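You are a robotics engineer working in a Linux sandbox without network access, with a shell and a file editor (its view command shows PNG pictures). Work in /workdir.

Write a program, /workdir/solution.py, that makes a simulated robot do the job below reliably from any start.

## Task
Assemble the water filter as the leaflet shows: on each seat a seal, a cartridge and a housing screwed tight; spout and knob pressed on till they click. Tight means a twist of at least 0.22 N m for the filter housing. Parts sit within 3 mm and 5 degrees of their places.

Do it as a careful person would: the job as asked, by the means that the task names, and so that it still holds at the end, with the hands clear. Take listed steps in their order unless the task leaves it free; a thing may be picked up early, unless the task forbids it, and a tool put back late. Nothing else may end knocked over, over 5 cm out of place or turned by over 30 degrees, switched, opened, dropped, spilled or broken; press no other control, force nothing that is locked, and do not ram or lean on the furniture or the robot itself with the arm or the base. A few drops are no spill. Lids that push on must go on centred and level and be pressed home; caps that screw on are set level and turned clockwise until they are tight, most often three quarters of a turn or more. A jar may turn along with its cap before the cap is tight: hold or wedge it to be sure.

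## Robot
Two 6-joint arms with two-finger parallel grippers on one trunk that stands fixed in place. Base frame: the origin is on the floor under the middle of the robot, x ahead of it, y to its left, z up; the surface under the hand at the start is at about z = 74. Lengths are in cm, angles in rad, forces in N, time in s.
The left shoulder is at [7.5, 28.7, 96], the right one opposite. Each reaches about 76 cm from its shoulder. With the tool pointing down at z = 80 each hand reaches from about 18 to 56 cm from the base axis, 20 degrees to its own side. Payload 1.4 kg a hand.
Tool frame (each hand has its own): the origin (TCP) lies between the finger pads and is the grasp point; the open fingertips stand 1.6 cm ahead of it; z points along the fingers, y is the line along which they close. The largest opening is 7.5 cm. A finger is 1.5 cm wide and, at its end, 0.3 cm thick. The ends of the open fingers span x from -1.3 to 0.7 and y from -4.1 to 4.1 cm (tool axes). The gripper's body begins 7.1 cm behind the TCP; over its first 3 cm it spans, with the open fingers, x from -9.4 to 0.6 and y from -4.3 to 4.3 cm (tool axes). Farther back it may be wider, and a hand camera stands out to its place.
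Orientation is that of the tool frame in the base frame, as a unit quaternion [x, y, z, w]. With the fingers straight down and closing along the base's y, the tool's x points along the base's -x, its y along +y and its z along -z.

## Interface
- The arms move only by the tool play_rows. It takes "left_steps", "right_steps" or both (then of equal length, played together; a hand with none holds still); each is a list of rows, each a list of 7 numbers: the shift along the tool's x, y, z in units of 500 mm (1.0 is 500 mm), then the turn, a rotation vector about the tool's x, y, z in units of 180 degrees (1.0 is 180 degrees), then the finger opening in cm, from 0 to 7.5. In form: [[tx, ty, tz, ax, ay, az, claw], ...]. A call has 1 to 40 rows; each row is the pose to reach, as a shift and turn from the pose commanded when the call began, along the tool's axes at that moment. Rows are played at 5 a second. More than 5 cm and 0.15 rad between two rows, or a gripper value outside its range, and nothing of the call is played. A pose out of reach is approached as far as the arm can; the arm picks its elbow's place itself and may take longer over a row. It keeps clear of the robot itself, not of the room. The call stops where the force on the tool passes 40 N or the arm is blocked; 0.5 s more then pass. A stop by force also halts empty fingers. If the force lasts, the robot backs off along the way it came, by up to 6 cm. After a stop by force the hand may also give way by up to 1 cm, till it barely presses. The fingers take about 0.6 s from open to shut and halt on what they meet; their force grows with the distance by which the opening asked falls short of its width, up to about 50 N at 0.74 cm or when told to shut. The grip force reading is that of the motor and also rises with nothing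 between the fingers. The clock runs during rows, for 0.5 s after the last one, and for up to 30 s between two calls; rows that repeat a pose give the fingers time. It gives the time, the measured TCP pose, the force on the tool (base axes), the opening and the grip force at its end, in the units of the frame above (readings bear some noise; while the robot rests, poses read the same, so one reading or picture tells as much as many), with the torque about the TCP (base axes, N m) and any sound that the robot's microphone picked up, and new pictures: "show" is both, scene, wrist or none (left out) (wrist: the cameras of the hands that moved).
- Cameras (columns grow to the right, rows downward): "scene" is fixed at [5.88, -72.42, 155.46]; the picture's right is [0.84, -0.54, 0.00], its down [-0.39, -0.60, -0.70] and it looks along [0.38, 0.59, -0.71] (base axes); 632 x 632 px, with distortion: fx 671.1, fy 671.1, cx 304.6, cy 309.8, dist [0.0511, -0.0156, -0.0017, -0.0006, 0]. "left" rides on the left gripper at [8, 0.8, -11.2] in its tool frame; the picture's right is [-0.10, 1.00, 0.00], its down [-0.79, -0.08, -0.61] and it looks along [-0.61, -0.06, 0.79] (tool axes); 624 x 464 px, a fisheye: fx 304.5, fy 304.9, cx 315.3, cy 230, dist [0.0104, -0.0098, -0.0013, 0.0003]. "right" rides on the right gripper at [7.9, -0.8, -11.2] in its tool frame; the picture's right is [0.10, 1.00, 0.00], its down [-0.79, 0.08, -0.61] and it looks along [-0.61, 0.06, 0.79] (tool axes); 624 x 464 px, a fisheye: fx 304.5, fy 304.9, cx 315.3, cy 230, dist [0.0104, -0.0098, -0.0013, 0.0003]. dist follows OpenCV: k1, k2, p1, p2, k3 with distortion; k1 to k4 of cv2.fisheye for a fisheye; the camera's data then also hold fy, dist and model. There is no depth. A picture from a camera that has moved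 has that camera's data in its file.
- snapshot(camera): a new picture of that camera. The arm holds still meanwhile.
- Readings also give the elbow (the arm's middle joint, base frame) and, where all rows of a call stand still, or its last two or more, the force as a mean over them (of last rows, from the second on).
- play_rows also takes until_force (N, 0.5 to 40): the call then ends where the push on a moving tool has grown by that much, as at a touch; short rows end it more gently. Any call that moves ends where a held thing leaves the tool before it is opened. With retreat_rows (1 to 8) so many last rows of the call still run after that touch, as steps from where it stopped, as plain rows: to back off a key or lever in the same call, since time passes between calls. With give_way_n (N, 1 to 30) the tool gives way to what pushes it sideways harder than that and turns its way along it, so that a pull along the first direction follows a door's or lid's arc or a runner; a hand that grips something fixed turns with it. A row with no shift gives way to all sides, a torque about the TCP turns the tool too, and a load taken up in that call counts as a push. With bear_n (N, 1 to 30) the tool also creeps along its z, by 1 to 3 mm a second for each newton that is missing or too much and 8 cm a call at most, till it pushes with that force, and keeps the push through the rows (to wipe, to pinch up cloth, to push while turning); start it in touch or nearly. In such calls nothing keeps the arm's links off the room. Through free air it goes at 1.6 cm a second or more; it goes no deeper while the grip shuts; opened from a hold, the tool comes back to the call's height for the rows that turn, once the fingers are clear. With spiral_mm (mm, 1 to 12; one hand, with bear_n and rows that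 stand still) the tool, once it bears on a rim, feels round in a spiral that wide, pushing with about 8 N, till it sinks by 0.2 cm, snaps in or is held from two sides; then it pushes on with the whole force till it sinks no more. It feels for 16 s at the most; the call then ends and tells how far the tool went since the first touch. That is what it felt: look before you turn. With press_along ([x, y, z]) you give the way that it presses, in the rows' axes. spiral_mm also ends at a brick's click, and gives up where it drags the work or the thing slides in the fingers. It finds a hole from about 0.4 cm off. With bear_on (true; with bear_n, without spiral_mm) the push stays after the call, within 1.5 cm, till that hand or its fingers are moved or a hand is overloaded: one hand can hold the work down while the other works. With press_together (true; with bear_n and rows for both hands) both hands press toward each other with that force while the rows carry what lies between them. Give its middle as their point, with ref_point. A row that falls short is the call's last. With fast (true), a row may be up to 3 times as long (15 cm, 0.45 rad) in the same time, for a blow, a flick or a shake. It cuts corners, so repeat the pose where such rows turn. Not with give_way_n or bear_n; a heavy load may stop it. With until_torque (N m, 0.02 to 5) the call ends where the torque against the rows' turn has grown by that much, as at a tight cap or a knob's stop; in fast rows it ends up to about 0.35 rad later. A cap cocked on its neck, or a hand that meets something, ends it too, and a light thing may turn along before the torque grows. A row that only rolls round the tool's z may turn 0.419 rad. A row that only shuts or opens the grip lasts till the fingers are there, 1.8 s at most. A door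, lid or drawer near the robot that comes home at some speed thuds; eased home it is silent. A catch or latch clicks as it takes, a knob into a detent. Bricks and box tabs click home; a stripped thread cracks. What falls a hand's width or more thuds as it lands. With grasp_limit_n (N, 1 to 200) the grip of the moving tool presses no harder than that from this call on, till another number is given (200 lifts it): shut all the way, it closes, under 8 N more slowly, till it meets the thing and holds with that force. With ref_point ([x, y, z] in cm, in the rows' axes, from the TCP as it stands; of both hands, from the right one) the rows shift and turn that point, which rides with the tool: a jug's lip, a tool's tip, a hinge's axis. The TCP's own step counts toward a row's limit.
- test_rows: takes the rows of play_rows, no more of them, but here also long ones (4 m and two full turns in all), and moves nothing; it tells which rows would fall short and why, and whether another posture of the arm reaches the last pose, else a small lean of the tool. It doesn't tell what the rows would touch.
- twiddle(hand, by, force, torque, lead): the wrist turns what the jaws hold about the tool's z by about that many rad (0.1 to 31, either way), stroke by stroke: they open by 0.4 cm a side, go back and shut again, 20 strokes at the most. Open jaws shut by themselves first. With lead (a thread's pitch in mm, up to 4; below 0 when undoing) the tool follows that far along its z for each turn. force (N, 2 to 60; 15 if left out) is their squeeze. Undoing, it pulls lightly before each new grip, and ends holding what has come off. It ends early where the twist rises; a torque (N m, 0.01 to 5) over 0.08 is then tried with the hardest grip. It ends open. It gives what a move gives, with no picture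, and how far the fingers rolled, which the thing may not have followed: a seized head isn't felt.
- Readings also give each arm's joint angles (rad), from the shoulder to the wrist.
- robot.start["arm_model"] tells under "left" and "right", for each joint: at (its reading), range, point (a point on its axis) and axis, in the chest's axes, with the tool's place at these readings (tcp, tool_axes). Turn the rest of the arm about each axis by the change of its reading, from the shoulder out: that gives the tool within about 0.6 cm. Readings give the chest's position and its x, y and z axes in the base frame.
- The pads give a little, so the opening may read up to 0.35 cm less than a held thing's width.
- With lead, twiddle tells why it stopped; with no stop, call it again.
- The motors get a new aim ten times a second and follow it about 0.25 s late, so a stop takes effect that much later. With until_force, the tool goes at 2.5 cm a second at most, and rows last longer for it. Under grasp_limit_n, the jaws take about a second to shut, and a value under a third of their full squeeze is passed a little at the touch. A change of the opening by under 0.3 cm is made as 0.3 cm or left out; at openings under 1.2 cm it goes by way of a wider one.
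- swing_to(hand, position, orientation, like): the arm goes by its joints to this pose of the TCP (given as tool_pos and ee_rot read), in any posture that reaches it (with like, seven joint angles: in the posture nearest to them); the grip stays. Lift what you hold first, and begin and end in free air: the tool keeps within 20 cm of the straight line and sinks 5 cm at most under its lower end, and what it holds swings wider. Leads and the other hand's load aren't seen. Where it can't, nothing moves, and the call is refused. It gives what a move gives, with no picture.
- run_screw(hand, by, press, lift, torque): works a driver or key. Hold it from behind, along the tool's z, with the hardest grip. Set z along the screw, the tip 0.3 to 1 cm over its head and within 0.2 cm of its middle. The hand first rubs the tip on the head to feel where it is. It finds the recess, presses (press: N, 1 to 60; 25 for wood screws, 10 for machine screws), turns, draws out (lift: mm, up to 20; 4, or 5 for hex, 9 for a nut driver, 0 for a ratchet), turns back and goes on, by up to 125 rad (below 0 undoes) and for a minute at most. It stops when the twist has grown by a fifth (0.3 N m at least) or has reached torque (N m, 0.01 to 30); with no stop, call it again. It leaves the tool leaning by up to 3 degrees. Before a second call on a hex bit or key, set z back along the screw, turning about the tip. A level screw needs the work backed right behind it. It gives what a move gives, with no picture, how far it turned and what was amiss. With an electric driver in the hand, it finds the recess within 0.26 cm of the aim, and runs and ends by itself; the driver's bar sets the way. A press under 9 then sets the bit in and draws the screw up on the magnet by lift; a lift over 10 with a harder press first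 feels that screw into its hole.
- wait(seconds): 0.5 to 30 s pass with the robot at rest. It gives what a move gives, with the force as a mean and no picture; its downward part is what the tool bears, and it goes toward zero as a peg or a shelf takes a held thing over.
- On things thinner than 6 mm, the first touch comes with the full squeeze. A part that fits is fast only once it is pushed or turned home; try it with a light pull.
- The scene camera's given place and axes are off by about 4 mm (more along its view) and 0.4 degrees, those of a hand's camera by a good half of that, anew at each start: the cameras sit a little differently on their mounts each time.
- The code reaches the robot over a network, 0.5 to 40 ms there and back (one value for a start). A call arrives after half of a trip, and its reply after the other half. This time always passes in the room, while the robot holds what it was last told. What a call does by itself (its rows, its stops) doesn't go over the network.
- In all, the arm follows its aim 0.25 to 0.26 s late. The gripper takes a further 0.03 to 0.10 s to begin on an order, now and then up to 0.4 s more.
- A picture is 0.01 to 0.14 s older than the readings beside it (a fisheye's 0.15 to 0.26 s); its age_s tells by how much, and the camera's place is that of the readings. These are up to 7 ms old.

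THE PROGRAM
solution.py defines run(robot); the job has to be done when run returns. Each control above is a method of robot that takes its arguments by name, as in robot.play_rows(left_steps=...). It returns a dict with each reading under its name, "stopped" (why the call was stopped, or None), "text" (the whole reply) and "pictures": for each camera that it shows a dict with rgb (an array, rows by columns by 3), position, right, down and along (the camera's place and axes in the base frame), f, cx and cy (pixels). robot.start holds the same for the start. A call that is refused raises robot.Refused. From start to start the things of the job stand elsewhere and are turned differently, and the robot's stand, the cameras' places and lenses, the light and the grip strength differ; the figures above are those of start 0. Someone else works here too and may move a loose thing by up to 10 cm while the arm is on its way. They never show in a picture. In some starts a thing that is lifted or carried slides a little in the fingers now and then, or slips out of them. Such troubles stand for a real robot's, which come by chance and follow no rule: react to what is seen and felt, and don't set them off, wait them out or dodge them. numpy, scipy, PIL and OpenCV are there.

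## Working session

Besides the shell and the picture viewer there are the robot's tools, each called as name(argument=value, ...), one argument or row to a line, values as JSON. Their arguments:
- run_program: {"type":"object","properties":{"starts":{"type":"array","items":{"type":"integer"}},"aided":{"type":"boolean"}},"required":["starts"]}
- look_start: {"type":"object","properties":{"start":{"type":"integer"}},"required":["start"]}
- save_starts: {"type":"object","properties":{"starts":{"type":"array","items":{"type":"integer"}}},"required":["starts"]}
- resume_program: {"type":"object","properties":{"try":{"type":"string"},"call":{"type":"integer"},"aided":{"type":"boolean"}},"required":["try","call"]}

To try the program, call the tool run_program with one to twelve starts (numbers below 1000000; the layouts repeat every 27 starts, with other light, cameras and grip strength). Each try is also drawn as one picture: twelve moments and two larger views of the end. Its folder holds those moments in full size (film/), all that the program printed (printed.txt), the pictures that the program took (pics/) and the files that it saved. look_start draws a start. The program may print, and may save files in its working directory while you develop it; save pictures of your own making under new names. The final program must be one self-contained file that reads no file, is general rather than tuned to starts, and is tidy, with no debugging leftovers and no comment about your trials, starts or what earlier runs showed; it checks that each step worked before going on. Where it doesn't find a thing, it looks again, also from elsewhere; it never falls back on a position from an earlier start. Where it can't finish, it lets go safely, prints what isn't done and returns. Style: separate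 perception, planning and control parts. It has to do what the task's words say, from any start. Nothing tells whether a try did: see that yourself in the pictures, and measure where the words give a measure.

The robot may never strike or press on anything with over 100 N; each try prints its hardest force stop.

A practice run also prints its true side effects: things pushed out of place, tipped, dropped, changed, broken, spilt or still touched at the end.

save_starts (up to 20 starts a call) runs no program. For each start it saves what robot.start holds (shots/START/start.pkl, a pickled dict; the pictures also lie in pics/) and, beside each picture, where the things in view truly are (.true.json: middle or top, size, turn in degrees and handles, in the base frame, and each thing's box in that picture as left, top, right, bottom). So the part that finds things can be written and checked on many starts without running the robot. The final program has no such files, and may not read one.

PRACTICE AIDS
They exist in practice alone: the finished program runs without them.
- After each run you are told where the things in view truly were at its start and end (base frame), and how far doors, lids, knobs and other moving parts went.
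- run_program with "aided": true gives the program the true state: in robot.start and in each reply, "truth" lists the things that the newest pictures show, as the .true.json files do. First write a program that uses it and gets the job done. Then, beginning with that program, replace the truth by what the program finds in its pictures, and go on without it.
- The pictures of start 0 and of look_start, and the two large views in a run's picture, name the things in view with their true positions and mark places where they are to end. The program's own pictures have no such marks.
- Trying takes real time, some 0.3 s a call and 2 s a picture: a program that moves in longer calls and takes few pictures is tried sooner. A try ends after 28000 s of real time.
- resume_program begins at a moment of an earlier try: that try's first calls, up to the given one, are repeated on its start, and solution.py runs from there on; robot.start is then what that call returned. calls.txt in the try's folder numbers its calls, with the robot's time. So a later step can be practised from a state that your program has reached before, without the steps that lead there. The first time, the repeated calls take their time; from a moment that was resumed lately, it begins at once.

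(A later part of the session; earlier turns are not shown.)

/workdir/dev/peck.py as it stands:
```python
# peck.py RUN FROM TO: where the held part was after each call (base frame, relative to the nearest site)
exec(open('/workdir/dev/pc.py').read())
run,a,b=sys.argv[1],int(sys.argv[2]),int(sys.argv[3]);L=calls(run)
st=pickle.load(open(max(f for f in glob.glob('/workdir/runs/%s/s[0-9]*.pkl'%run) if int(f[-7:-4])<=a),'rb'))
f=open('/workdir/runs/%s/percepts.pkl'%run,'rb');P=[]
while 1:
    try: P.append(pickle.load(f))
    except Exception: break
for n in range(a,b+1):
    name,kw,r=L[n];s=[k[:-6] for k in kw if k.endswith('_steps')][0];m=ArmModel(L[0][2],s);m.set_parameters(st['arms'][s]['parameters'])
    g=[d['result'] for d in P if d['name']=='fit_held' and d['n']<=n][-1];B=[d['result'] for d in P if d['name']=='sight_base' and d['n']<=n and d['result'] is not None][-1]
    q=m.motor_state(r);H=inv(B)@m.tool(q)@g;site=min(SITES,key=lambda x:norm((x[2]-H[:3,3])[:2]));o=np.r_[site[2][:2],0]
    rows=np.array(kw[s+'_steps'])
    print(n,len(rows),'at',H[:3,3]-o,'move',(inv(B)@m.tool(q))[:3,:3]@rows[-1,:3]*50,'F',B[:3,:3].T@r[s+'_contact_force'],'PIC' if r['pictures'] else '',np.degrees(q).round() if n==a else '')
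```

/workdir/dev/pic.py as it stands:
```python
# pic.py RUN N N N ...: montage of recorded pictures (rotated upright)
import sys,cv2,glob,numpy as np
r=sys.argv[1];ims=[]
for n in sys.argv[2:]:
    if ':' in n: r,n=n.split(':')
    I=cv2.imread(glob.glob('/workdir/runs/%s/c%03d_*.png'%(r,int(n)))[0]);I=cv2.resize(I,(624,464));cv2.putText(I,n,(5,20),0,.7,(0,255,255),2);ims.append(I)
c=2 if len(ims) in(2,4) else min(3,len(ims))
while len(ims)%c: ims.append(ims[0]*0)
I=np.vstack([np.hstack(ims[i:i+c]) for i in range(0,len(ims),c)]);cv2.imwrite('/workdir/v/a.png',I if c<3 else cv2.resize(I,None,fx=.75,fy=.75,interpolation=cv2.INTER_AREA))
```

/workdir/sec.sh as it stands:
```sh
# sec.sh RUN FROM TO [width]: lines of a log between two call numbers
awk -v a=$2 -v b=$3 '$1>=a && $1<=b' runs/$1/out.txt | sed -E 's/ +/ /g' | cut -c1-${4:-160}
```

```bash
cd /workdir; grep -n "=====\|MISHAP" runs/041_start124/out.txt | cut -c1-110 | tail -22; awk '/===== knob/{f=1} f' runs/041_start124/out.txt | head -75 | cut -c1-190
```

```text
16: 12 ===== seal on seat 1 t35 cpu13
40: 26 ===== seal on seat 2 t84 cpu15
62: 39 ===== seal on seat 3 t122 cpu16
92: 61 ===== orange cartridge t184 cpu18
111: 79 ===== black cartridge t234 cpu20
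131: 95 ===== white cartridge t280 cpu21
151:111 ===== housing on seat 2 t325 cpu23
192:141  MISHAP the filter base has moved
218:175 ===== housing on seat 1 t537 cpu30
265:223 ===== housing on seat 3 t709 cpu32
313:277 ===== knob t881 cpu35
337:297 MISHAP the knob sits badly
371:318 MISHAP the knob has left its site
391:360  MISHAP the knob does not go on
414:407  MISHAP the knob does not go on
437:454  MISHAP the knob does not go on
460:501  MISHAP the knob does not go on
487:550  MISHAP the knob does not go on
494:556 ===== spout t1947 cpu45
277 ===== knob t881 cpu35
277 plan_leg left 0.6 [37.05 28.48 74.91] lean38 o4.6 -> site lean38 
280 sight_base [0.19 0.09 0.07] 0.4 0.93/0.78 0.94/0.58  
280 pick_up t889
280  follow knob [0.23 -0.02 -0.01] 1.00/1.00  
281  follow knob [-0.08 -0.09 -0.03] 0.90/1.00  
283  shut w2.70 of 2.68 
284  fit_held [0.04 0.03 0.05] 0.0 1.00/0.67 w2.70 
284 plan_leg left 0.0 [37.18 28.34 78.85] lean38 o4.6 -> site lean37 
285 fit_held [0.01 -0. 0.01] 0.0 0.71/0.67 w2.70 
285 sight_base [-0.11 -0.2 0.16] 0.7 0.97/0.69 0.94/0.54 held at [13.19 -8.99 11.68] tilt [0. 7.] 
285 sight_base [-0.11 -0.2 0.16] 0.7 0.97/0.69 0.94/0.54 held at [13.19 -8.99 11.68] tilt [0. 7.] 
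285 put_on t906
286  fit_held [0. 0.02 0.01] 0.0 0.57/0.67 w2.70 
286  fit_held [-0. 0.01 -0.] 0.0 0.60/0.67 w2.70 
286  sight_base [-0.01 -0.03 0.] 0.1 0.90/0.54 held at [13.45 -3.12 6.37] tilt [0. 0.] 
287  fit_held [-0.02 -0.03 -0.02] 0.0 0.86/0.67 w2.70 
287  sight_base [0.02 0.01 -0.03] 0.1 0.91/0.51 held at [13.31 -3.09 5.14] tilt [-0. -0.] 
292  let_go lag [0.02 -0.16 0.36]
294 -- press_home t927
294 plan_stroke left want 0 1.4 lean38 0 deg 4.6 
294 plan_stroke right want 0 0.0 lean0 0 deg 4.6 
297 sight_base [-0.09 0.24 -0.11] 0.3 1.00/0.37 1.00/0.28  
297 fit_seated [0.02 0.05 5.22] tilt [0. 0.] yaw 89 0.35/1.00 0.46/1.00 0.44/1.00  
297 MISHAP the knob sits badly
297 plan_leg right 0.2 [44.24 -7.7 80.67] lean0 o4.6 -> site lean0 
298 follow knob NONE 0.50/1.00 0.27/1.00  
298 add knob [44.66 -7.91 78.38]  
298 review CHANGED [] 
298 plan_leg right 0.1 [44.66 -7.91 78.38] lean10 o4.6 -> site lean10 
298 pick_up t940
298  follow knob [0.15 -0.08 -0.29] 0.96/1.00  
299  follow knob [-0.5 -0.06 0.37] 0.87/1.00  
301  shut w2.70 of 2.68 
302  fit_held [-0. 0.01 -0.02] 0.0 0.62/0.56 w2.70 
302 plan_leg right 0.1 [44.31 -8.13 82.01] lean10 o4.6 -> site lean9 
303 fit_held [-0. -0. -0.02] 0.0 0.45/0.56 w2.70 
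303 sight_base [0.04 0.06 -0.13] 0.3 1.00/0.38 1.00/0.31 held at [13.99 -5.59 13.36] tilt [13. -12.] 
303 put_on t956
304  fit_held [0. 0.01 0.01] 0.0 0.69/0.56 w2.70 
304  fit_held [-0. 0. -0.] 0.0 0.66/0.56 w2.70 
304  sight_base [-0. -0.09 -0.3] 0.2 0.71/0.19 held at [13.37 -3.02 6.62] tilt [0. -0.] 
305  fit_held [0. 0.01 0.] 0.0 0.62/0.56 w2.70 
305  sight_base [-0.19 0.1 0.21] 0.2 0.90/0.17 0.97/0.21 0.90/0.17 held at [13.8 -2.98 5.11] tilt [-0. -0.] 
306  fit_held [-0. -0. -0.] 0.0 0.62/0.56 w2.70 
306  sight_base [0.02 -0. 0.02] 0.1 0.88/0.18 held at [13.57 -3.2 5.29] tilt [0. 0.] 
309  let_go lag [0.13 0.07 0.56]
311 -- press_home t975
311 plan_stroke left want 0 1.4 lean38 0 deg 4.6 
311 plan_stroke right want 0 0.0 lean0 0 deg 4.6 
312 sight_base [0.05 0.04 -0.16] 0.4 1.00/0.38 1.00/0.29  
312 fit_seated NONE 0.00/1.00 0.00/1.00 0.00/1.00  
313 sight_base [0.18 0.14 -0.17] 0.5 0.94/0.73 0.94/0.54  
313 fit_seated NONE 0.12/1.00 0.12/1.00 0.12/1.00  
314 sight_base [-0.23 0.36 0.] 0.5 0.93/0.70 0.93/0.52  
314 fit_seated NONE 0.08/1.00 0.15/1.00 0.15/1.00  
314 search knob
318  add knob [42.19 -3.43 78.48]  
318 MISHAP the knob has left its site
318 plan_leg right 0.5 [42.19 -3.43 78.48] lean30 o4.6 -> site lean29 
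320 sight_base [0.09 0.31 0.14] 0.5 0.95/0.74 0.96/0.57  
320 pick_up t1005
320  follow knob [0.32 0.05 -0.08] 0.92/1.00  
321  follow knob [0.03 0.18 -0.13] 0.89/0.88  
323  shut w2.70 of 2.68 
324  fit_held [0.01 0. 0.02] 0.0 0.52/0.60 w2.70 
324 plan_leg right 0.0 [42.61 -3.23 82.27] lean30 o4.6 -> site lean30 
325 fit_held [0.01 0.04 0.02] 0.0 0.84/0.62 w2.70 
325 sight_base [0.03 0.41 0.09] 0.6 0.52/0.67 0.98/0.55 held at [18.41 -6.13 11.86] tilt [-0. -0.] 
325 sight_base [0.03 0.41 0.09] 0.6 0.52/0.67 0.98/0.55 held at [18.41 -6.13 11.86] tilt [-0. -0.] 
325 put_on t1019
326  fit_held [-0.02 -0.01 -0.03] 0.0 0.81/0.60 w2.70 
326  fit_held [-0. -0.01 -0.] 0.0 0.84/0.60 w2.70 
326  sight_base [-0.06 -0. -0.05] 0.1 0.97/0.52 held at [13.52 -2.93 6.37] tilt [0. 0.] 
327  fit_held [-0.01 0. -0.01] 0.0 0.52/0.60 w2.70 
```

```bash
cd /workdir; grep -B7 -A1 "base has moved" runs/041_start126/out.txt | cut -c1-190 | head -50; echo ======; grep -B6 -A1 "base has moved" runs/041_start127/out.txt runs/041_start124/out.txt -h | cut -c1-190; echo =====; grep -B12 -A22 "binds" runs/041_start131/out.txt | cut -c1-170
```

```text
 34 sight_base [0.19 -0.07 0.1] 0.2 1.00/0.73 0.96/0.75 held at [9.34 -6.6 13.05] tilt [27. 13.] 
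 34 put_on t114
 35  fit_held [-0.04 -0.01 0.06] 0.1 0.88/0.74 w0.50 
 35  fit_held [-0.01 -0.01 0.02] 0.0 0.88/0.74 w0.50 
 35  sight_base [-0.13 0.04 0.05] 0.3 0.71/0.77 held at [6.62 0.06 6.39] tilt [8. -0.] 
 36  fit_held [0.02 0.01 -0.03] 0.1 0.85/0.70 w0.50 
 36  sight_base NONE 0.09/0.73 0.11/0.82 0.10/0.73  
 36  MISHAP the filter base has moved
 37 plan_leg right 0.0 [64.1 -1.8 80.04] lean54 o1.3 -> site lean47 
--
 38 sight_base [0.2 -0.01 0.1] 0.2 0.99/0.74 0.98/0.75 held at [9.4 -6.57 12.86] tilt [26. 13.] 
 38 put_on t127
 39  fit_held [-0.01 0. 0.02] 0.1 0.89/0.74 w0.50 
 39  fit_held [-0. -0. 0.] 0.0 0.89/0.74 w0.50 
 39  sight_base [-0.15 0. 0.02] 0.2 0.79/0.73 held at [6.62 0.07 6.69] tilt [8. -0.] 
 40  fit_held [-0.01 0. -0.01] 0.1 0.81/0.70 w0.50 
 40  sight_base NONE 0.09/0.71 0.13/0.82 0.11/0.72  
 40  MISHAP the filter base has moved
 41 plan_leg right 6.7 [64.07 -1.76 79.93] lean54 o1.3 -> [47.19 -0.04 75.68] lean46 
--
 52 sight_base [0.15 0.02 0.11] 0.1 1.00/0.73 0.99/0.75 held at [9.4 -6.59 12.88] tilt [25. 12.] 
 52 put_on t172
 53  fit_held [-0.04 -0. 0.05] 0.3 0.92/0.74 w0.50 
 53  fit_held [-0.03 -0.02 0.05] 0.1 0.91/0.74 w0.50 
 53  sight_base [-0.01 -0.13 -0.03] 0.4 0.78/0.74 held at [6.44 0.18 6.89] tilt [8. -1.] 
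 54  fit_held [0.04 0.02 -0.05] 0.5 0.90/0.70 w0.50 
 54  sight_base NONE 0.14/0.79 0.14/0.88 0.11/0.75  
 54  MISHAP the filter base has moved
 55 plan_leg right 0.0 [64.11 -1.89 79.97] lean51 o1.3 -> site lean45 
--
 56 sight_base [0.16 -0.01 0.08] 0.2 1.00/0.73 0.98/0.75 held at [9.39 -6.52 12.79] tilt [25. 12.] 
 56 put_on t185
 57  fit_held [-0.05 -0.02 0.08] 0.1 0.89/0.74 w0.50 
 57  fit_held [-0.03 -0.02 0.04] 0.1 0.92/0.73 w0.50 
 57  sight_base [-0.04 -0.05 0.04] 0.3 0.73/0.78 held at [6.6 -0.08 6.25] tilt [7. 0.] 
 58  fit_held [0.04 0.03 -0.06] 0.1 0.88/0.68 w0.50 
 58  sight_base NONE 0.10/0.73 0.06/0.81 0.11/0.72  
 58  MISHAP the filter base has moved
 59 plan_leg right 6.3 [64.1 -1.85 79.75] lean51 o1.3 -> [47.61 10.51 75.76] lean44 
--
 70 sight_base [0.28 0.01 0.15] 0.2 0.98/1.00 0.97/0.96 held at [6.03 -4.74 14.12] tilt [24. 19.] 
 70 put_on t232
 71  fit_held [-0.02 0.01 0.04] 0.1 0.91/0.76 w0.34 
 71  fit_held [-0.01 0.01 0.02] 0.0 0.91/0.76 w0.34 
 71  sight_base [-0.2 -0.22 -0.05] 0.4 0.83/0.67 held at [5.4 0.27 6.98] tilt [-4. -0.] 
 72  fit_held [0.05 -0.04 -0.07] 0.1 0.85/0.69 w0.34 
 72  sight_base NONE 0.32/0.71 0.20/0.89 0.18/0.74  
 72  MISHAP the filter base has moved
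 73 plan_leg right 0.0 [63.91 -1.26 79.46] lean44 o1.3 -> site lean46 
--
======
341 sight_base [-0.48 0.29 0.29] 0.4 0.95/0.78 0.95/0.58  
342 sight_base [-0.14 -0.09 -0.24] 0.3 1.00/0.26 1.00/0.20  
342 hook_heading 63.1 expected 53.3 0.44/0.00 0.51/0.00 0.44/0.00  
343 plan_stroke right want -63 1.3 lean75 63 deg 3.0 
343 begin_stroke t1139
344  sight_base NONE 0.34/0.71 0.32/1.00 0.33/0.72  
344  MISHAP the filter base has moved
344 -- press_home t1147
--
347 sight_base [-0.59 0.42 0.08] 0.3 0.94/0.66 0.94/0.49  
348 sight_base [-0.08 -0.08 -0.08] 0.2 0.97/0.15 1.00/0.11  
348 hook_heading 60.3 expected 63.1 0.43/0.00 0.42/0.00 0.53/0.00  
349 plan_stroke right want -60 1.2 lean75 60 deg 3.0 
349 begin_stroke t1170
350  sight_base NONE 0.38/0.76 0.39/1.00 0.41/0.73  
350  MISHAP the filter base has moved
350 -- press_home t1176
--
137 plan_stroke left want -360 1.5 lean10 155 deg 7.4 
137 plan_stroke right want -360 2.1 lean59 130 deg 7.4 
140 sight_base [-0.07 -0.12 0.05] 0.3 0.64/0.66 0.96/0.49  
140 fit_seated [-0.01 0.01 4.43] tilt [-0. -0.] yaw 105 0.78/1.00 0.78/1.00 0.77/1.00  
140 begin_stroke t422
141  sight_base NONE 0.17/0.75 0.05/0.84 0.11/0.83  
141  MISHAP the filter base has moved
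141 -- screw_tight t425
=====
317 shut w5.52 of 5.54 
318 turn_once twist 0.12 rest 0 grip 26 lag [-0.25 0.05 -0.13] 
321 shut w5.52 of 5.54 
322 turn_once twist 0.05 rest 0 grip 27 lag [-0.12 -0.14 -0.33] 
325 shut w5.52 of 5.54 
326 turn_once twist 0.25 rest 0 grip 26 lag [-0.17 -0.13 -0.27] 
329 shut w5.52 of 5.54 
330 !! stopped in row 3 (right hand): the torque grew by the amount asked; the commanded pose is  
333 turn_once twist 0.90 rest 15 grip 30 lag [0.08 0.5 -0.52] 
333 let_go lag [0.08 0.5 -0.52]
337 sight_base [0.46 0.67 -0.89] 0.3 0.71/0.37 0.98/0.59 0.73/0.37  
337 fit_seated [0.05 0.12 4.03] tilt [0. 0.] yaw 0 0.67/1.00 0.65/1.00 0.64/1.00  
337 MISHAP the housing binds before it is home
337 -- screw_tight t1015
337 plan_stroke left want -360 12.9 lean59 14 deg 6.8 
337 plan_stroke right want -360 3.0 lean29 124 deg 7.4 
338 sight_base [-0.06 0.24 -0.] 0.3 0.97/0.67 0.96/0.49  
338 fit_seated [0.03 -0.01 3.61] tilt [-0. -0.] yaw 0 0.66/1.00 0.61/1.00 0.65/1.00  
338 begin_stroke t1018
339  sight_base [0.07 0.13 -0.01] 0.0 0.98/0.42  
341  shut w5.50 of 5.54 
342 slide 2 lag [-0.1 0.06 0.16] F [-3.8 -1. 0.6] 
345 shut w5.50 of 5.54 
346 !! stopped in row 2 (right hand): the torque grew by the amount asked; the commanded pose is  
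347 turn_once twist 0.56 rest 17 grip 27 lag [-0.16 -0.09 -0.4] 
347 let_go lag [-0.16 -0.09 -0.4]
351 sight_base [-0.19 0.29 -0.17] 0.5 0.95/0.64 0.96/0.47  
351 fit_seated [0.01 -0.03 3.69] tilt [-0. -0.] yaw 0 0.70/1.00 0.68/1.00 0.73/1.00  
351 ===== knob t1044 cpu39
351 plan_leg left 0.6 [47.61 12.97 74.79] lean38 o4.6 -> site lean38 
354 pick_up t1053
354  follow knob [0.01 0.07 -0.1] 1.00/1.00  
355  follow knob [-0.15 -0.23 0.24] 0.94/1.00  
357  shut w2.68 of 2.68 
358  fit_held [0.02 0.02 0.02] 0.0 0.97/0.65 w2.68 
```

```bash
cd /workdir; python3 dev/pic.py 041_start124 287 297 298 305 326 327
```

```text
(no output)
```

View /workdir/v/a.png

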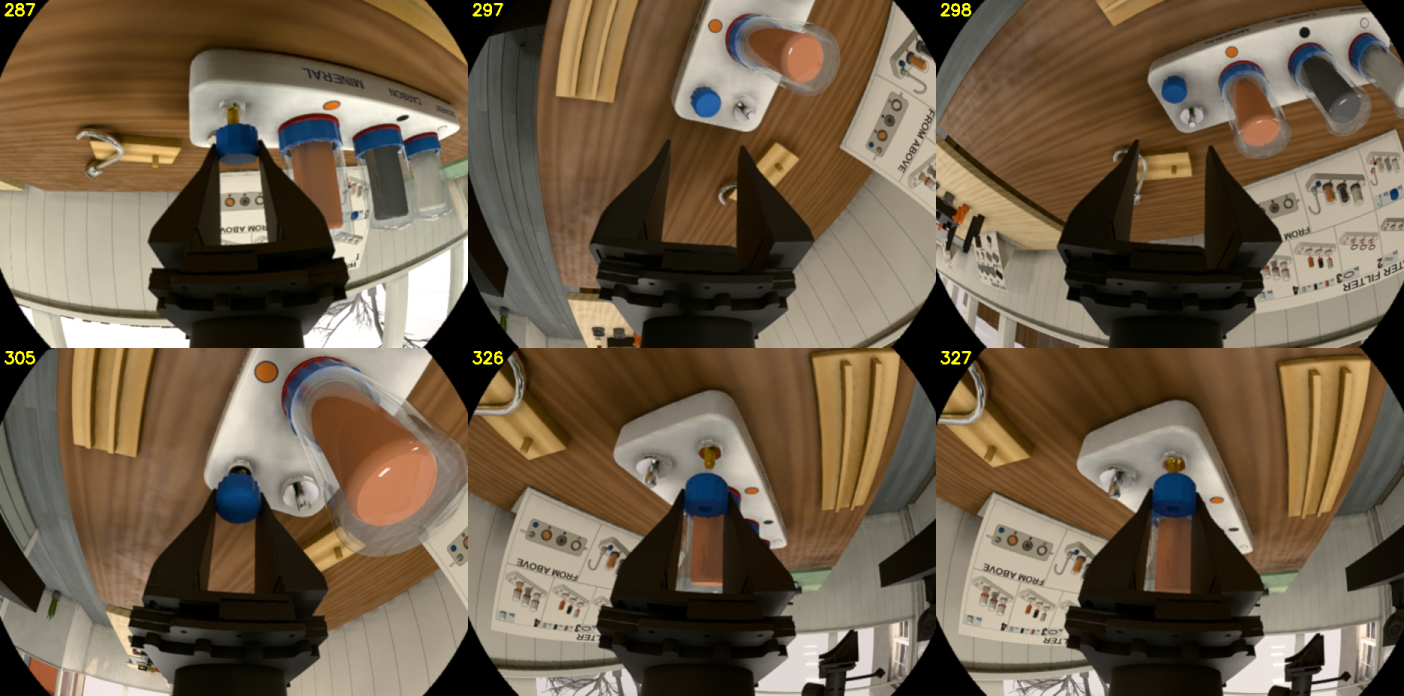

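```bash
cd /workdir; for f in runs/0[234]*/out.txt; do awk -v f=$f '/=====/{p=$3" "$4} /left the tool|has slipped/{if(!(f p in s)){s[f p]=1; print f, p, $1}}' $f; done | sed 's/runs\///; s/\/out.txt//' ; ls -d runs/0[34]*_start* | wc -l; sed -n 60,207p src/c1_parts.py
```

```text
027_start1 seal on 39
030_start32 spout t1250 474
034_start105 spout t968 331
034_start108 spout t974 329
034_start110 spout t972 332
036_start106 housing on 248
036_start108 black cartridge 88
041_start122 housing on 124
65

def segment(sort, a, b, count, outward):
    t = 0.1 + 0.8 * (np.arange(count)[:, None] + 0.5) / count
    return edge(sort, a + t * (b - a), unit(b - a), outward)


def spokes(count):
    return rz(np.arange(count) * 2 * np.pi / count) @ X


def circle(sort, centre, radius, count):
    out = spokes(count)
    return edge(sort, centre + radius * out, np.cross(Z, out), out)


def swept(sort, eye, spine, out, width, low, high, fillet, inner=False):
    """Outline of a rounded section, `width` deep, that is swept along a level curve."""
    tangents = np.cross(Z, out)
    normal = unit(np.cross(tangents, spine + (low + high) / 2 * Z - eye))
    normal *= np.where((dot(normal, out) > 0) != inner, 1, -1)[:, None]
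    points = spine - (width - fillet if inner else fillet) * out + fillet * normal
    points[:, 2] += np.where(normal[:, 2] > 0, high - fillet, low + fillet)
    return edge(sort, points, tangents, normal)


def rims(sort, eye, radius, low, high, fillet, count, wall=None):
    """Outline of the ends of a cylinder or, with a wall, of the hole in it."""
    out = spokes(count)
    return swept(sort, eye, radius * out, out, wall, low, high, fillet, wall is not None)


def flanks(sort, eye, centre, radius, low, high, count):
    """The two straight sides of an upright cylinder."""
    way = (eye - centre)[:2]
    spread = np.arccos(min(radius / norm(way), 1))
    out = rz(np.arctan2(way[1], way[0]) + np.repeat([spread, -spread], count)) @ X
    heights = np.tile(np.linspace(low, high, count), 2)[:, None]
    return edge(sort, centre * [1, 1, 0] + radius * out + heights * Z, Z, out)


def deck_border():
    """Points round the base's body, and the way out at each."""
    points, outs = [], []
    for quarter in range(4):
        a, b, count = (16.5, 5.5, 18) if quarter % 2 == 0 else (5.5, 16.5, 58)
        along = ((np.arange(count) + 0.5) / count * 2 - 1)[:, None] * (b - 1.87)
        corner = rz((np.arange(6) + 0.5) * np.pi / 12) @ X
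        R = rz(quarter * np.pi / 2).T
        points += [(a * X + along * Y) @ R, (1.87 * corner + [a - 1.87, b - 1.87, 0]) @ R]
        outs += [np.tile(X, (count, 1)) @ R, corner @ R]
    return np.vstack(points), np.vstack(outs)


DECK_BORDER = deck_border()


def base_body_outline(eye):
    border, out = DECK_BORDER
    near = dot(eye - border, out) > 0
    return joined([swept("deck", eye, border, out, 0, 0, DECK, 0.3)[~near],
                   edge("foot", border, np.cross(Z, out), out - Z)[near]]
                  + [circle("dot", np.array([x, -4.2, DECK]), 0.7, 14) for x in SEATS])


def deck_outline(eye):
    border, out = DECK_BORDER
    return edge("deck", border - 0.1 * out + (DECK - 0.1) * Z, np.cross(Z, out), out)


def base_outline(eye):
    pieces = [base_body_outline(eye), flanks("brass", eye, KNOB_STEM, 0.37, 4.0, 4.6, 4)]
    for x in SEATS:
        pieces += [circle("shade", x * X + DECK * Z, NECK_RADIUS, 30).facing(eye),
                   flanks("any", eye, x * X, PEG_RADIUS, NECK_TOP + 0.3, PEG_TOP - 0.4, 4)]
    return joined(pieces)


def seal_outline(eye):
    return joined([rims("red", eye, SEAL_OUTER, 0, SEAL_HEIGHT, 0.07, 48),
                   rims("red", eye, SEAL_OUTER, 0, SEAL_HEIGHT, 0.07, 40, SEAL_OUTER - SEAL_INNER)])


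def cartridge_outline(colour, eye):
    glare = 0.035 if colour == "white" else 0.015
    return joined([rims(colour, eye, 1.9 + glare, 0.3 * (colour == "orange"), 7.5, 0.3, 40),
                   flanks(colour, eye, 0 * X, 1.84 + glare, 0.8, 6.4, 14)])


def knob_outline(eye):
    return joined([rims("blue", eye, 1.37, 0, 1.9, 0.12, 40), flanks("blue", eye, 0 * X, 1.37, 0.3, 1.6, 6)])


def housing_outline(eye):
    out = spokes(40)
    near = dot(eye - 2.8 * out, out) > 0
    mouth = edge("blue", 2.81 * out, np.cross(Z, out), -Z)
    sort, radius = ("collar", 2.6) if eye[2] > 2.5 else ("blue", 2.81)
    shoulder = edge(sort, radius * out + 1.6 * Z, np.cross(Z, out), Z)
    dome = rims("clear", eye, 2.59, 1.6, 9.7, 0.55, 24)
    return joined([mouth[near | (eye[2] < 0)], shoulder[near], flanks("blue", eye, 0 * X, 2.83, 0.2, 1.4, 5),
                   flanks("clear", eye, 0 * X, 2.6, 2.8, 8.8, 10), dome[dome.points[:, 2] > 5]])


def spout_spine():
    """Points along the middle of the spout's tube, and its direction at each."""
    turn = ry(np.linspace(0, np.pi, 17))
    points = [np.linspace(4.4, 12, 14)[:, None] * Z, BEND - 3 * turn @ X, [[6, 0, 12], [6, 0, 11.5]]]
    return np.vstack(points), np.vstack([np.tile(Z, (14, 1)), turn @ Z, [-Z, -Z]])


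SPOUT_SPINE = spout_spine()


def spout_outline(eye):
    spine, way = SPOUT_SPINE
    side = unit(np.cross(way, spine - eye))
    flange = rims("chrome", eye, 1.27, 0, 0.5, 0.05, 24)
    return joined([edge("chrome", spine + 0.38 * s * side, way, s * side) for s in (1, -1)]
                  + [flanks("chrome", eye, 0 * X, 1.03, 1.0, 2.6, 6), flange[flange.points[:, 2] < 0.25]])


def lying_spout_outline(up, eye):
    """The spout against the table. Its lower side mirrors the wood, so that it seems to lie higher."""
    outline = spout_outline(eye)
    raised = outline.points + np.where(outline.points[:, 2:] < 4, 0.55, 0.2) * up
    return edge("steel", raised, outline.tangents, outline.outward)


def board_outline(length, width, eye):
    corners = np.array([[1, 1], [-1, 1], [-1, -1], [1, -1], [1, 1]]) @ [X * length / 2, Y * width / 2] + Z
    return joined([segment("timber", a, b, int(norm(b - a) * 1.3), np.cross(unit(b - a), Z))
                   for a, b in itertools.pairwise(corners)])


def holder_outline(eye):
    return joined([board_outline(12, 7, eye), flanks("shade", eye, HOLDER_PEG, 0.5, 1.2, 2.2, 12)])


def finger_outline(hand, eye):
    """The wide open fingers and their rack, in the tool's frame; `hand` is 1 for left, -1 for right."""
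    rim = np.array([[-4.1, 3.94, -2.24], [-0.75, 3.79, 1.66], [0.51, 3.81, 1.71], [0.53, 4.08, 1.76],
                    [0.52, 4.58, -0.99], [0.51, 6.04, -4.45], [0.96, 5.92, -5.58]])
    rack = np.array([[0.65, 0.6, -6.34], [0.64, 3, -6.33], [0.6, 0.24, -6.5], [0.01, 0.25, -7.11]]) * [1, hand, 1]
    pieces = [segment("finger", *rack[:2], 10, Z), segment("finger", *rack[2:], 4, -hand * Y)]
    for mirror in ([1, 1, 1], [1, -1, 1]):
        pieces += [segment("finger", a * mirror, b * mirror, count, out * mirror)
                   for a, b, count, out in zip(rim, rim[1:], (16, 4, 3, 10, 12, 5), (-Y, -Y, Z, Y, Y, Y))]
    return joined(pieces)
```

```bash
cd /workdir; sh sec.sh 036_start108 83 113 150 | grep -v "fit_held\|sight_base"; python3 dev/pic.py 036_start108 87 90 92 96 103 106
```

```text
 84 pick_up t241
 84 follow black cartridge [0.19 0.22 0.25] 0.90/1.00 
 85 follow black cartridge [-0. 0.22 -0.] 0.91/1.00 
 87 shut w3.70 of 3.7 
 88 !! stopped in row 7 (left hand): the held thing left the tool; the commanded pose is now the 
 88 MISHAP the left arm stopped: stopped in row 7 (left hand): the held thing left the tool; the commanded pose is now the measured one
 88 search black cartridge
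 92 add black cartridge [52.31 36.32 77.74] | T [50.8 36.6 77.8] tilt 0 yaw 87 
 92 plan_leg left 0.5 [52.31 36.32 77.74] lean37 o5.8 -> site lean38 
 94 pick_up t269
 94 follow black cartridge [0.12 -0.03 0.21] 0.97/1.00 
 95 follow black cartridge [-0.06 0.22 0.07] 0.91/1.00 
 97 shut w3.70 of 3.7 
 98 plan_leg left 0.0 [52.35 36.45 81.81] lean37 o5.8 -> site lean37 
 99 put_on t286
110 let_go lag [0.02 -0.16 0.21]
113 fit_seated [-0.01 0.05 4.47] tilt [0. 0.] yaw 45 0.88/1.00 0.87/1.00 0.88/1.00 | T [-2.65 0.06 4.65] tilt 0 yaw 137 
113 ===== white cartridge t320 cpu17
113 plan_leg left 0.3 [37.42 21.49 77.84] lean19 o5.8 -> site lean19 Traceback (most recent call last):
  File "/workdir/dev/pic.py", line 6, in <module>
    I=cv2.imread(glob.glob('/workdir/runs/%s/c%03d_*.png'%(r,int(n)))[0]);I=cv2.resize(I,(624,464));cv2.putText(I,n,(5,20),0,.7,(0,255,255),2);ims.append(I)
                 ~~~~~~~~~~~~~~~~~~~~~~~~~~~~~~~~~~~~~~~~~~~~~~~~~~~~^^^
IndexError: list index out of range
```

View /workdir/v/a.png

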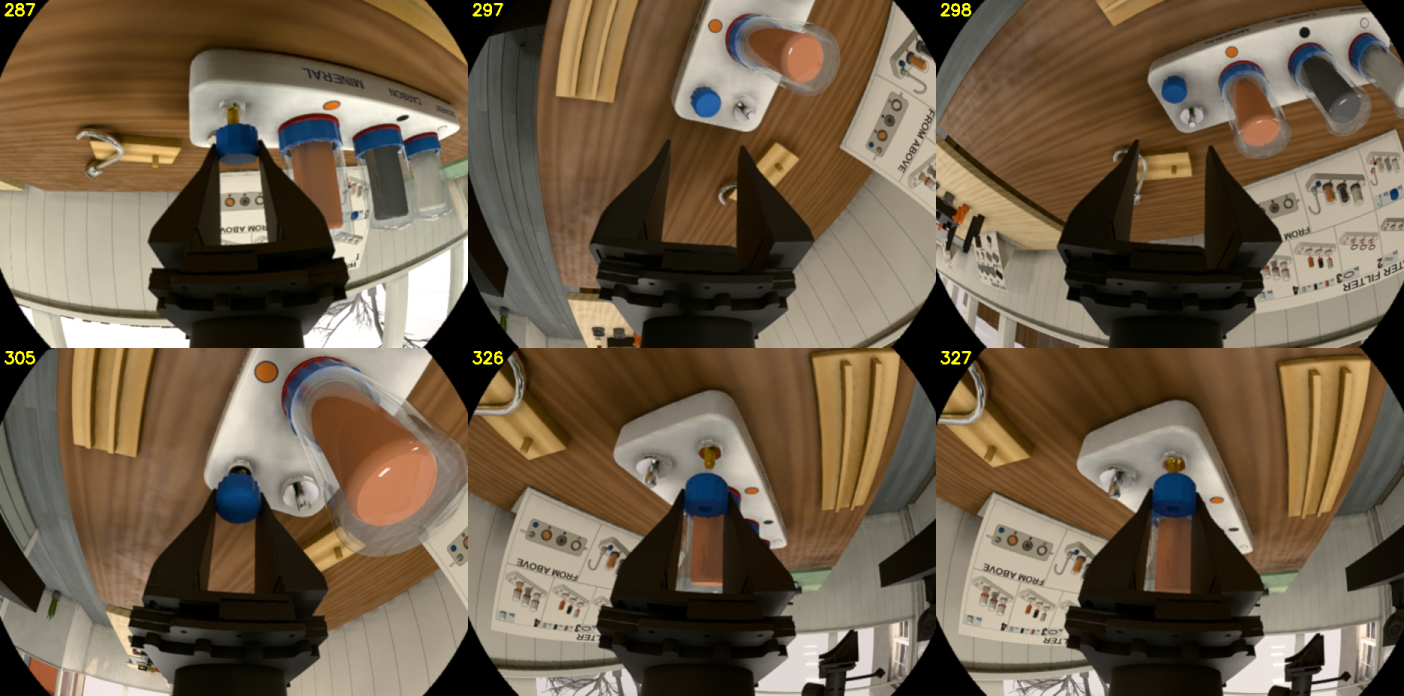

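```bash
cd /workdir; python3 dev/peck.py 041_start124 305 309; python3 dev/pic.py 041_start126 35 36 72 041_start127:344 041_start124:141 041_start131:337; cat src/d1_vision.py; sed -n 1,58p src/c1_parts.py
```

```text
305 10 at [0.3  0.05 5.11] move [ 0.23 -0.14 -1.31] F [-0.21 -0.4  -0.1 ] PIC [  29.   44.  -10.  -30.   -9. -103.]
306 9 at [ 0.07 -0.17  5.29] move [-0.19 -0.22  0.18] F [-0.01 -0.4  -0.3 ] PIC 
307 10 at [ 0.05 -0.28  4.58] move [ 0.    0.02 -0.59] F [ 3.53 -5.85  0.95]  
308 11 at [ 0.07 -0.    4.27] move [ 0.    0.02 -0.7 ] F [ 0.59 -0.91  0.39]  
309 10 at [-0.   -0.02  4.24] move [-0.    0.01 -0.31] F [ 1.57 -3.33  1.57]  


# ======================================================================================
# Perception: pictures, edges and the fitting of poses
# ======================================================================================

def box_corners(*spans):
    return np.array(list(itertools.product(*spans)), float)


def gripper_hulls(hand, opening):
    """Convex pieces, in the tool's frame, that cover the gripper as its camera sees it."""
    tip, kink = box_corners((-0.7, 0.65), (0, 0.35), (1.65,)), box_corners((-2.8, 0.7), (0, 0.9), (-1.1,))
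    waist, root = box_corners((-5.4, 0.8), (0, 2.3), (-4.3,)), box_corners((-9, 1.2), (0, 2.45), (-5.6, -7.2))
    finger = [np.vstack([tip, kink]), np.vstack([kink, waist]), np.vstack([waist, root])]
    hulls = [(piece + opening / 2 * Y) * [1, side, 1] for piece in finger for side in (1, -1)]
    rack = box_corners((0, 0.9), (hand * (opening / 2 - 3.6), hand * (opening / 2 + 2)), (-6.2, -7.3))
    return hulls + [rack, box_corners((-9, 0.6), (-4.6, 4.6), (-7, -10)), box_corners((-8, -1), (-3.2, 3.2), (-9, -16))]


class View:
    """A picture, the pose of the camera that took it and the part of it that the robot leaves free."""

    def __init__(self, picture, camera, gain=1.0, gripper=(), arms=()):
        self.rgb, self.camera, self.gain = picture["rgb"], camera, np.float32(gain)
        self.f, self.lens = picture["f"], np.array(picture["dist"], float)
        self.matrix = np.array([[picture["f"], 0, picture["cx"]], [0, picture["fy"], picture["cy"]], [0, 0, 1]])
        self.side = self.joints = self.tool = None      # of the arm that carries the camera
        self.fisheye = picture["model"] == "fisheye"
        self.free = np.zeros(self.rgb.shape[:2], np.uint8)
        cv2.circle(self.free, (int(picture["cx"]), int(picture["cy"])), int(1.04 * self.f), 255, -1)
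        self.cover([between_corners(hull) for hull in gripper] + [solid.surface(0) for solid in arms])
        self.free = cv2.erode(self.free, np.ones((5, 5), np.uint8), borderValue=0)

    @property
    def eye(self):
        return self.camera[:3, 3]

    def pixels(self, points):
        """Where points that are given in the camera's frame show."""
        x, y, z, k = points[..., 0], points[..., 1], points[..., 2], self.lens
        if self.fisheye:
            r = np.hypot(x, y) + 1e-9
            t = np.minimum(np.arctan2(r, z), 1.5)
            s = t * t
            scale = t * (1 + s * (k[0] + s * (k[1] + s * (k[2] + s * k[3])))) / r
            x, y = x * scale, y * scale
        else:
            x, y = x / z, y / z
            s = x * x + y * y
            scale = 1 + s * (k[0] + s * (k[1] + s * k[4]))
            x, y = (x * scale + 2 * k[2] * x * y + k[3] * (s + 2 * x * x),
                    y * scale + k[2] * (s + 2 * y * y) + 2 * k[3] * x * y)
        return np.stack([x, y], -1) * np.diag(self.matrix)[:2] + self.matrix[:2, 2]

    def project(self, points):
        return self.pixels((points - self.eye) @ self.camera[:3, :3])

    def silhouette(self, hulls):
        """The pixels that convex pieces cover."""
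        mask = np.zeros(self.rgb.shape[:2], np.uint8)
        for hull in hulls:
            points = (hull - self.eye) @ self.camera[:3, :3]
            points = points[points[:, 2] > (0.1 if self.fisheye else 0.6) * norm(points)]
            if len(points) > 2:
                cv2.fillConvexPoly(mask, cv2.convexHull(np.round(self.pixels(points)).astype(np.int32)), 1)
        return mask > 0

    def cover(self, hulls):
        self.free[self.silhouette(hulls)] = 0

    def colours(self):
        """The colour classes that each free pixel belongs to."""
        rgb = cv2.GaussianBlur(self.rgb, (0, 0), 0.8) * self.gain + 4
        warm, yellow, green = np.log(rgb[..., 0] / rgb[..., 1]), np.log(rgb[..., 1] / rgb[..., 2]), rgb[..., 1]
        black = green < 34
        wood = ~black & (abs(warm - 0.33) < 0.19) & (abs(yellow - 0.55) < 0.42) & (warm + yellow > 0.38)
        blue = ~black & (warm + yellow < -0.55)
        grey = ~blue & (warm + yellow < 0.38)
        red = ~black & (warm > 0.56) & (yellow < warm + 0.25)
        classes = {SEEN: True, WOOD: wood, FOREIGN: ~wood, TIMBER: wood & (green > 135) & (warm < 0.33), RED: red,
                   ORANGE: ~black & ~red & (warm > 0.48) & (yellow > 1.0), BLUE: blue, BLACK: black,
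                   PALE: grey & (green > 85), GREY: grey}
        return sum(flag * np.uint16(mask) for flag, mask in classes.items()) * (self.free > 0)

    def sample(self, image, pixels):
        grid = pixels.reshape(-1, pixels.shape[-2], 2).astype(np.float32)
        values = cv2.remap(image, grid, None, cv2.INTER_LINEAR)
        return values.reshape(pixels.shape[:-1] + image.shape[2:])

    def shows(self, points):
        ahead = (points - self.eye) @ self.camera[:3, 2] > 0
        return ahead & (self.sample(self.free, self.project(points)) > 250)

    def rank(self, outline, poses, reach):
        """How well a model's outline parts inside from outside at each of many poses (-1 to 1)."""
        soft = cv2.GaussianBlur(self.rgb, (0, 0), reach / 2.5)
        table = outline.table
        scores = []
        for batch in np.array_split(inv(self.camera) @ poses, 1 + len(poses) * len(table) // 50000):
            points, turn = apply(batch, outline.points), np.swapaxes(batch[:, :3, :3], 1, 2)
            normal = np.cross(outline.tangents @ turn, points)
            normal = unit(normal) * (np.sign(dot(normal, outline.outward @ turn)) * norm(points))[..., None]
            pixels = self.pixels(np.array([points + s * reach / self.f * normal for s in (-1, 1)]))
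            inside, outside = self.sample(soft, pixels).astype(np.float32)
            step = np.clip(dot(inside - outside, table[:, :3] * self.gain) / (6 * table[:, 4]), -1, 1)
            step = np.where(table[:, 3] > 0, step, abs(step))
            scores.append((step * (self.sample(self.free, pixels).min(0) > 250)).mean(1))
        return np.concatenate(scores)

    def find_edges(self, outline, width):
        """Seeks each point's edge up to `width` pixels across the outline.

        Gives which points are in view, which were found, and the normals of the planes through
        the eye in which they were found.
        """
        rays = outline.points - self.eye
        pixel = norm(rays)[:, None] / self.f
        normal = unit(np.cross(outline.tangents, rays))
        normal *= np.sign(dot(normal, outline.outward))[:, None]
        steps = np.arange(-width - 2, width + 2.01, 0.5)
        lines = outline.points[:, None] + (normal * pixel)[:, None] * steps[:, None]
        pixels = self.project(np.array([lines + k * (outline.tangents * pixel)[:, None] for k in (-1, 0, 1)]))
        table = outline.table
        signal = dot(self.sample(self.rgb, pixels).mean(0), table[:, None, :3] * self.gain)
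        slope = -2 * gaussian_filter1d(signal, 1.5, axis=1, order=1, mode="nearest")
        free = self.sample(self.free, pixels[1]) > 250
        slope = np.where(table[:, 3:4] > 0, slope, abs(slope))
        rows = np.arange(len(rays))
        i = 4 + np.argmax((slope * free * np.exp(-0.35 * (steps / width) ** 2))[:, 4:-4], 1)
        for _ in range(2):
            i = np.clip(i + (slope[rows, i + 1] > slope[rows, i]) - (slope[rows, i - 1] > slope[rows, i]),
                        2, len(steps) - 3)
        a, b, c = slope[rows, i - 1], slope[rows, i], slope[rows, i + 1]
        offset = steps[i] + 0.5 * np.clip(0.5 * (a - c) / np.minimum(a - 2 * b + c, -1e-6), -1, 1)
        planes = unit(np.cross(outline.tangents, rays + normal * pixel * offset[:, None]))
        return free[:, len(steps) // 2], free[rows, i] & (b > table[:, 4]) & (b >= a) & (b >= c), planes


def between_corners(corners):
    """Corners of a convex piece and points between them, since a fisheye bends straight lines."""
    a, b = np.triu_indices(len(corners), 1)
    return np.vstack([corners] + [corners[a] * t + corners[b] * (1 - t) for t in (0.25, 0.5, 0.75)])


@dataclass
class Fit:
    pose: np.ndarray
    support: float           # share of the outline in view that lies on an edge
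    in_view: float           # share of the outline that is in view
    information: np.ndarray


def fit_pose(view, outline_of, guess, spread, widths, frame, blockers=(), start=None):
    """Draws a model's outline onto the edges in a view.

    The pose may turn about and shift along the axes of `frame` by some `spread` from the guess. Points
    of the outline that lie behind one of the `blockers` are left out. The search sets out from `start`.
    """
    prior = np.diag(1 / np.asarray(spread, float) ** 2)
    local, eye = inv(frame) @ guess, apply(inv(frame), view.eye)
    T = guess if start is None else start
    step = inv(frame) @ T @ inv(local)
    x = np.r_[rotvec(step[:3, :3]), step[:3, 3]]
    for width in widths:
        model = outline_of(apply(inv(T), view.eye))
        outline = model.moved(T)
        visible, found, planes = view.find_edges(outline, width)
        visible &= ~hidden(outline.points, view.eye, blockers)
        found &= visible
        points, planes = model.points[found], planes[found] @ frame[:3, :3]
        scales = (view.f / norm(outline.points - view.eye) / outline.table[:, 5])[found]
        for _ in range(4):
            P = apply(pose(rot(x[:3]), x[3:]) @ local, points)
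            miss = dot(planes, P - eye) * scales
            J = np.c_[np.cross(P - x[3:], planes), planes] * scales[:, None]
            weighted = J.T / (1 + (miss / max(width / 3, 0.7)) ** 2) ** 2 / max(width / 3, 1) ** 2
            information = weighted @ J + prior
            x = x - np.linalg.solve(information, weighted @ miss + prior @ x)
        T = frame @ pose(rot(x[:3]), x[3:]) @ local
    return Fit(T, (abs(miss) < 1).sum() / max(visible.sum(), 8), visible.mean(), information)


def best_fit(view, outline_of, starts, spread, frame, blockers):
    """The best of the fits that set out from several poses."""
    fit = partial(fit_pose, view, outline_of, spread=spread, frame=frame, blockers=blockers)
    rough = sorted((fit(T, widths=(9, 5)) for T in starts), key=lambda fit: fit.support)
    return max((fit(each.pose, widths=(4, 3, 2)) for each in rough[-3:]), key=lambda fit: fit.support)


def hidden(points, eye, solids):
    """Which points lie behind a solid."""
    if not len(solids):
        return np.zeros(len(points), bool)
    along = np.linspace(0.12, 1, 22)[:, None] ** 2 * 0.8
    return clearance(points[:, None] + along * (eye - points)[:, None], 0, solids, 0).min(1) < -0.08


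def variations(guess, frame, spans, steps):
    """Poses on a grid of turns about, and shifts along, the axes of a frame."""
    axes = [np.linspace(-span, span, 2 * round(span / step) + 1) if span else [0] for span, step in zip(spans, steps)]
    x = np.stack(np.meshgrid(*axes), -1).reshape(-1, 6)
    return frame @ pose(rot(x[:, :3]), x[:, 3:]) @ inv(frame) @ guess


def best_of(view, outline_of, guess, poses, reach):
    scores = view.rank(outline_of(apply(inv(guess), view.eye)), poses, reach)
    return poses[np.argmax(scores)], scores.max()


# ======================================================================================
# Models of the parts. A part's frame has its origin in the face that is set down on the
# filter base, and z up. The base's frame has x toward the tap end.
# ======================================================================================

TABLE = 74.0
BASE_LEVEL, DECK, NECK_TOP, PEG_TOP = TABLE + 0.5, 3.1, 4.5, 6.1
NECK_RADIUS, PEG_RADIUS, HOUSING_HOME = 2.31, 0.59, 3.6
SEATS = (-11.5, -2.7, 6.1)
KNOB_STEM, SPOUT_STUB = np.array([13.5, -3.03, 4.85]), np.array([13.5, 2.26, 5.6])
SEAL_INNER, SEAL_OUTER, SEAL_HEIGHT = 2.39, 2.87, 0.52
BEND, HOLDER_PEG = np.array([3.0, 0, 12.6]), np.array([-3.0, 0, 3])
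SEEN, WOOD, FOREIGN, TIMBER, RED, ORANGE, BLUE, BLACK, PALE, GREY = 2 ** np.arange(10, dtype=np.uint16)

# For each sort of edge: a mix of red, green and blue that is higher inside, whether its sign is
# to be trusted, the least slope that counts and how far off (pixels) it may be found.
EDGES = {
    "deck": (0, 0, 1, True, 12, 1), "foot": (-0.4, 0, 1, True, 4, 1), "dot": (0, 0, -1, True, 8, 1),
    "shade": (-0.3, -0.5, -0.2, True, 2, 1), "any": (0.3, 0.5, 0.2, False, 3, 1), "brass": (1, 1, -2, True, 12, 1),
    "red": (1, -1.8, 0, True, 8, 1.5), "blue": (-1, 0, 1, True, 7, 1), "orange": (1, 0, -2, True, 9, 1),
    "black": (-0.6, -0.4, 0, True, 5, 1), "white": (0, 0.3, 0.7, False, 4, 1), "clear": (-0.55, 0, 1, True, 2, 2),
    "collar": (-1, 0, 1, True, 5, 3.5), "chrome": (-0.5, 0.5, 0.5, False, 4, 1.3),
    "steel": (-0.55, 0, 1, True, 6, 1.3), "timber": (0.4, 0.6, 0, True, 4, 1), "finger": (-0.6, -0.3, -0.1, True, 5, 1),
}


@dataclass
class Outline:
    """Points on the outline of a thing, the outline's direction there and the way out of the thing."""
    points: np.ndarray
    tangents: np.ndarray
    outward: np.ndarray
    sorts: np.ndarray

    def __getitem__(self, keep):
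        return Outline(self.points[keep], self.tangents[keep], self.outward[keep], self.sorts[keep])

    def moved(self, T):
        return Outline(apply(T, self.points), self.tangents @ T[:3, :3].T, self.outward @ T[:3, :3].T, self.sorts)

    @cached_property
    def table(self):
        return np.array([EDGES[sort] for sort in self.sorts], np.float32).reshape(-1, 6)

    def facing(self, eye):
        return self[dot(eye - self.points, self.outward) > 0]


def edge(sort, points, tangents, outward):
    points, tangents, outward = np.broadcast_arrays(points, tangents, outward)
    return Outline(points, tangents, outward, np.full(len(points), sort))


def joined(outlines):
    return Outline(*[np.concatenate([getattr(o, name) for o in outlines])
                     for name in ("points", "tangents", "outward", "sorts")])
```

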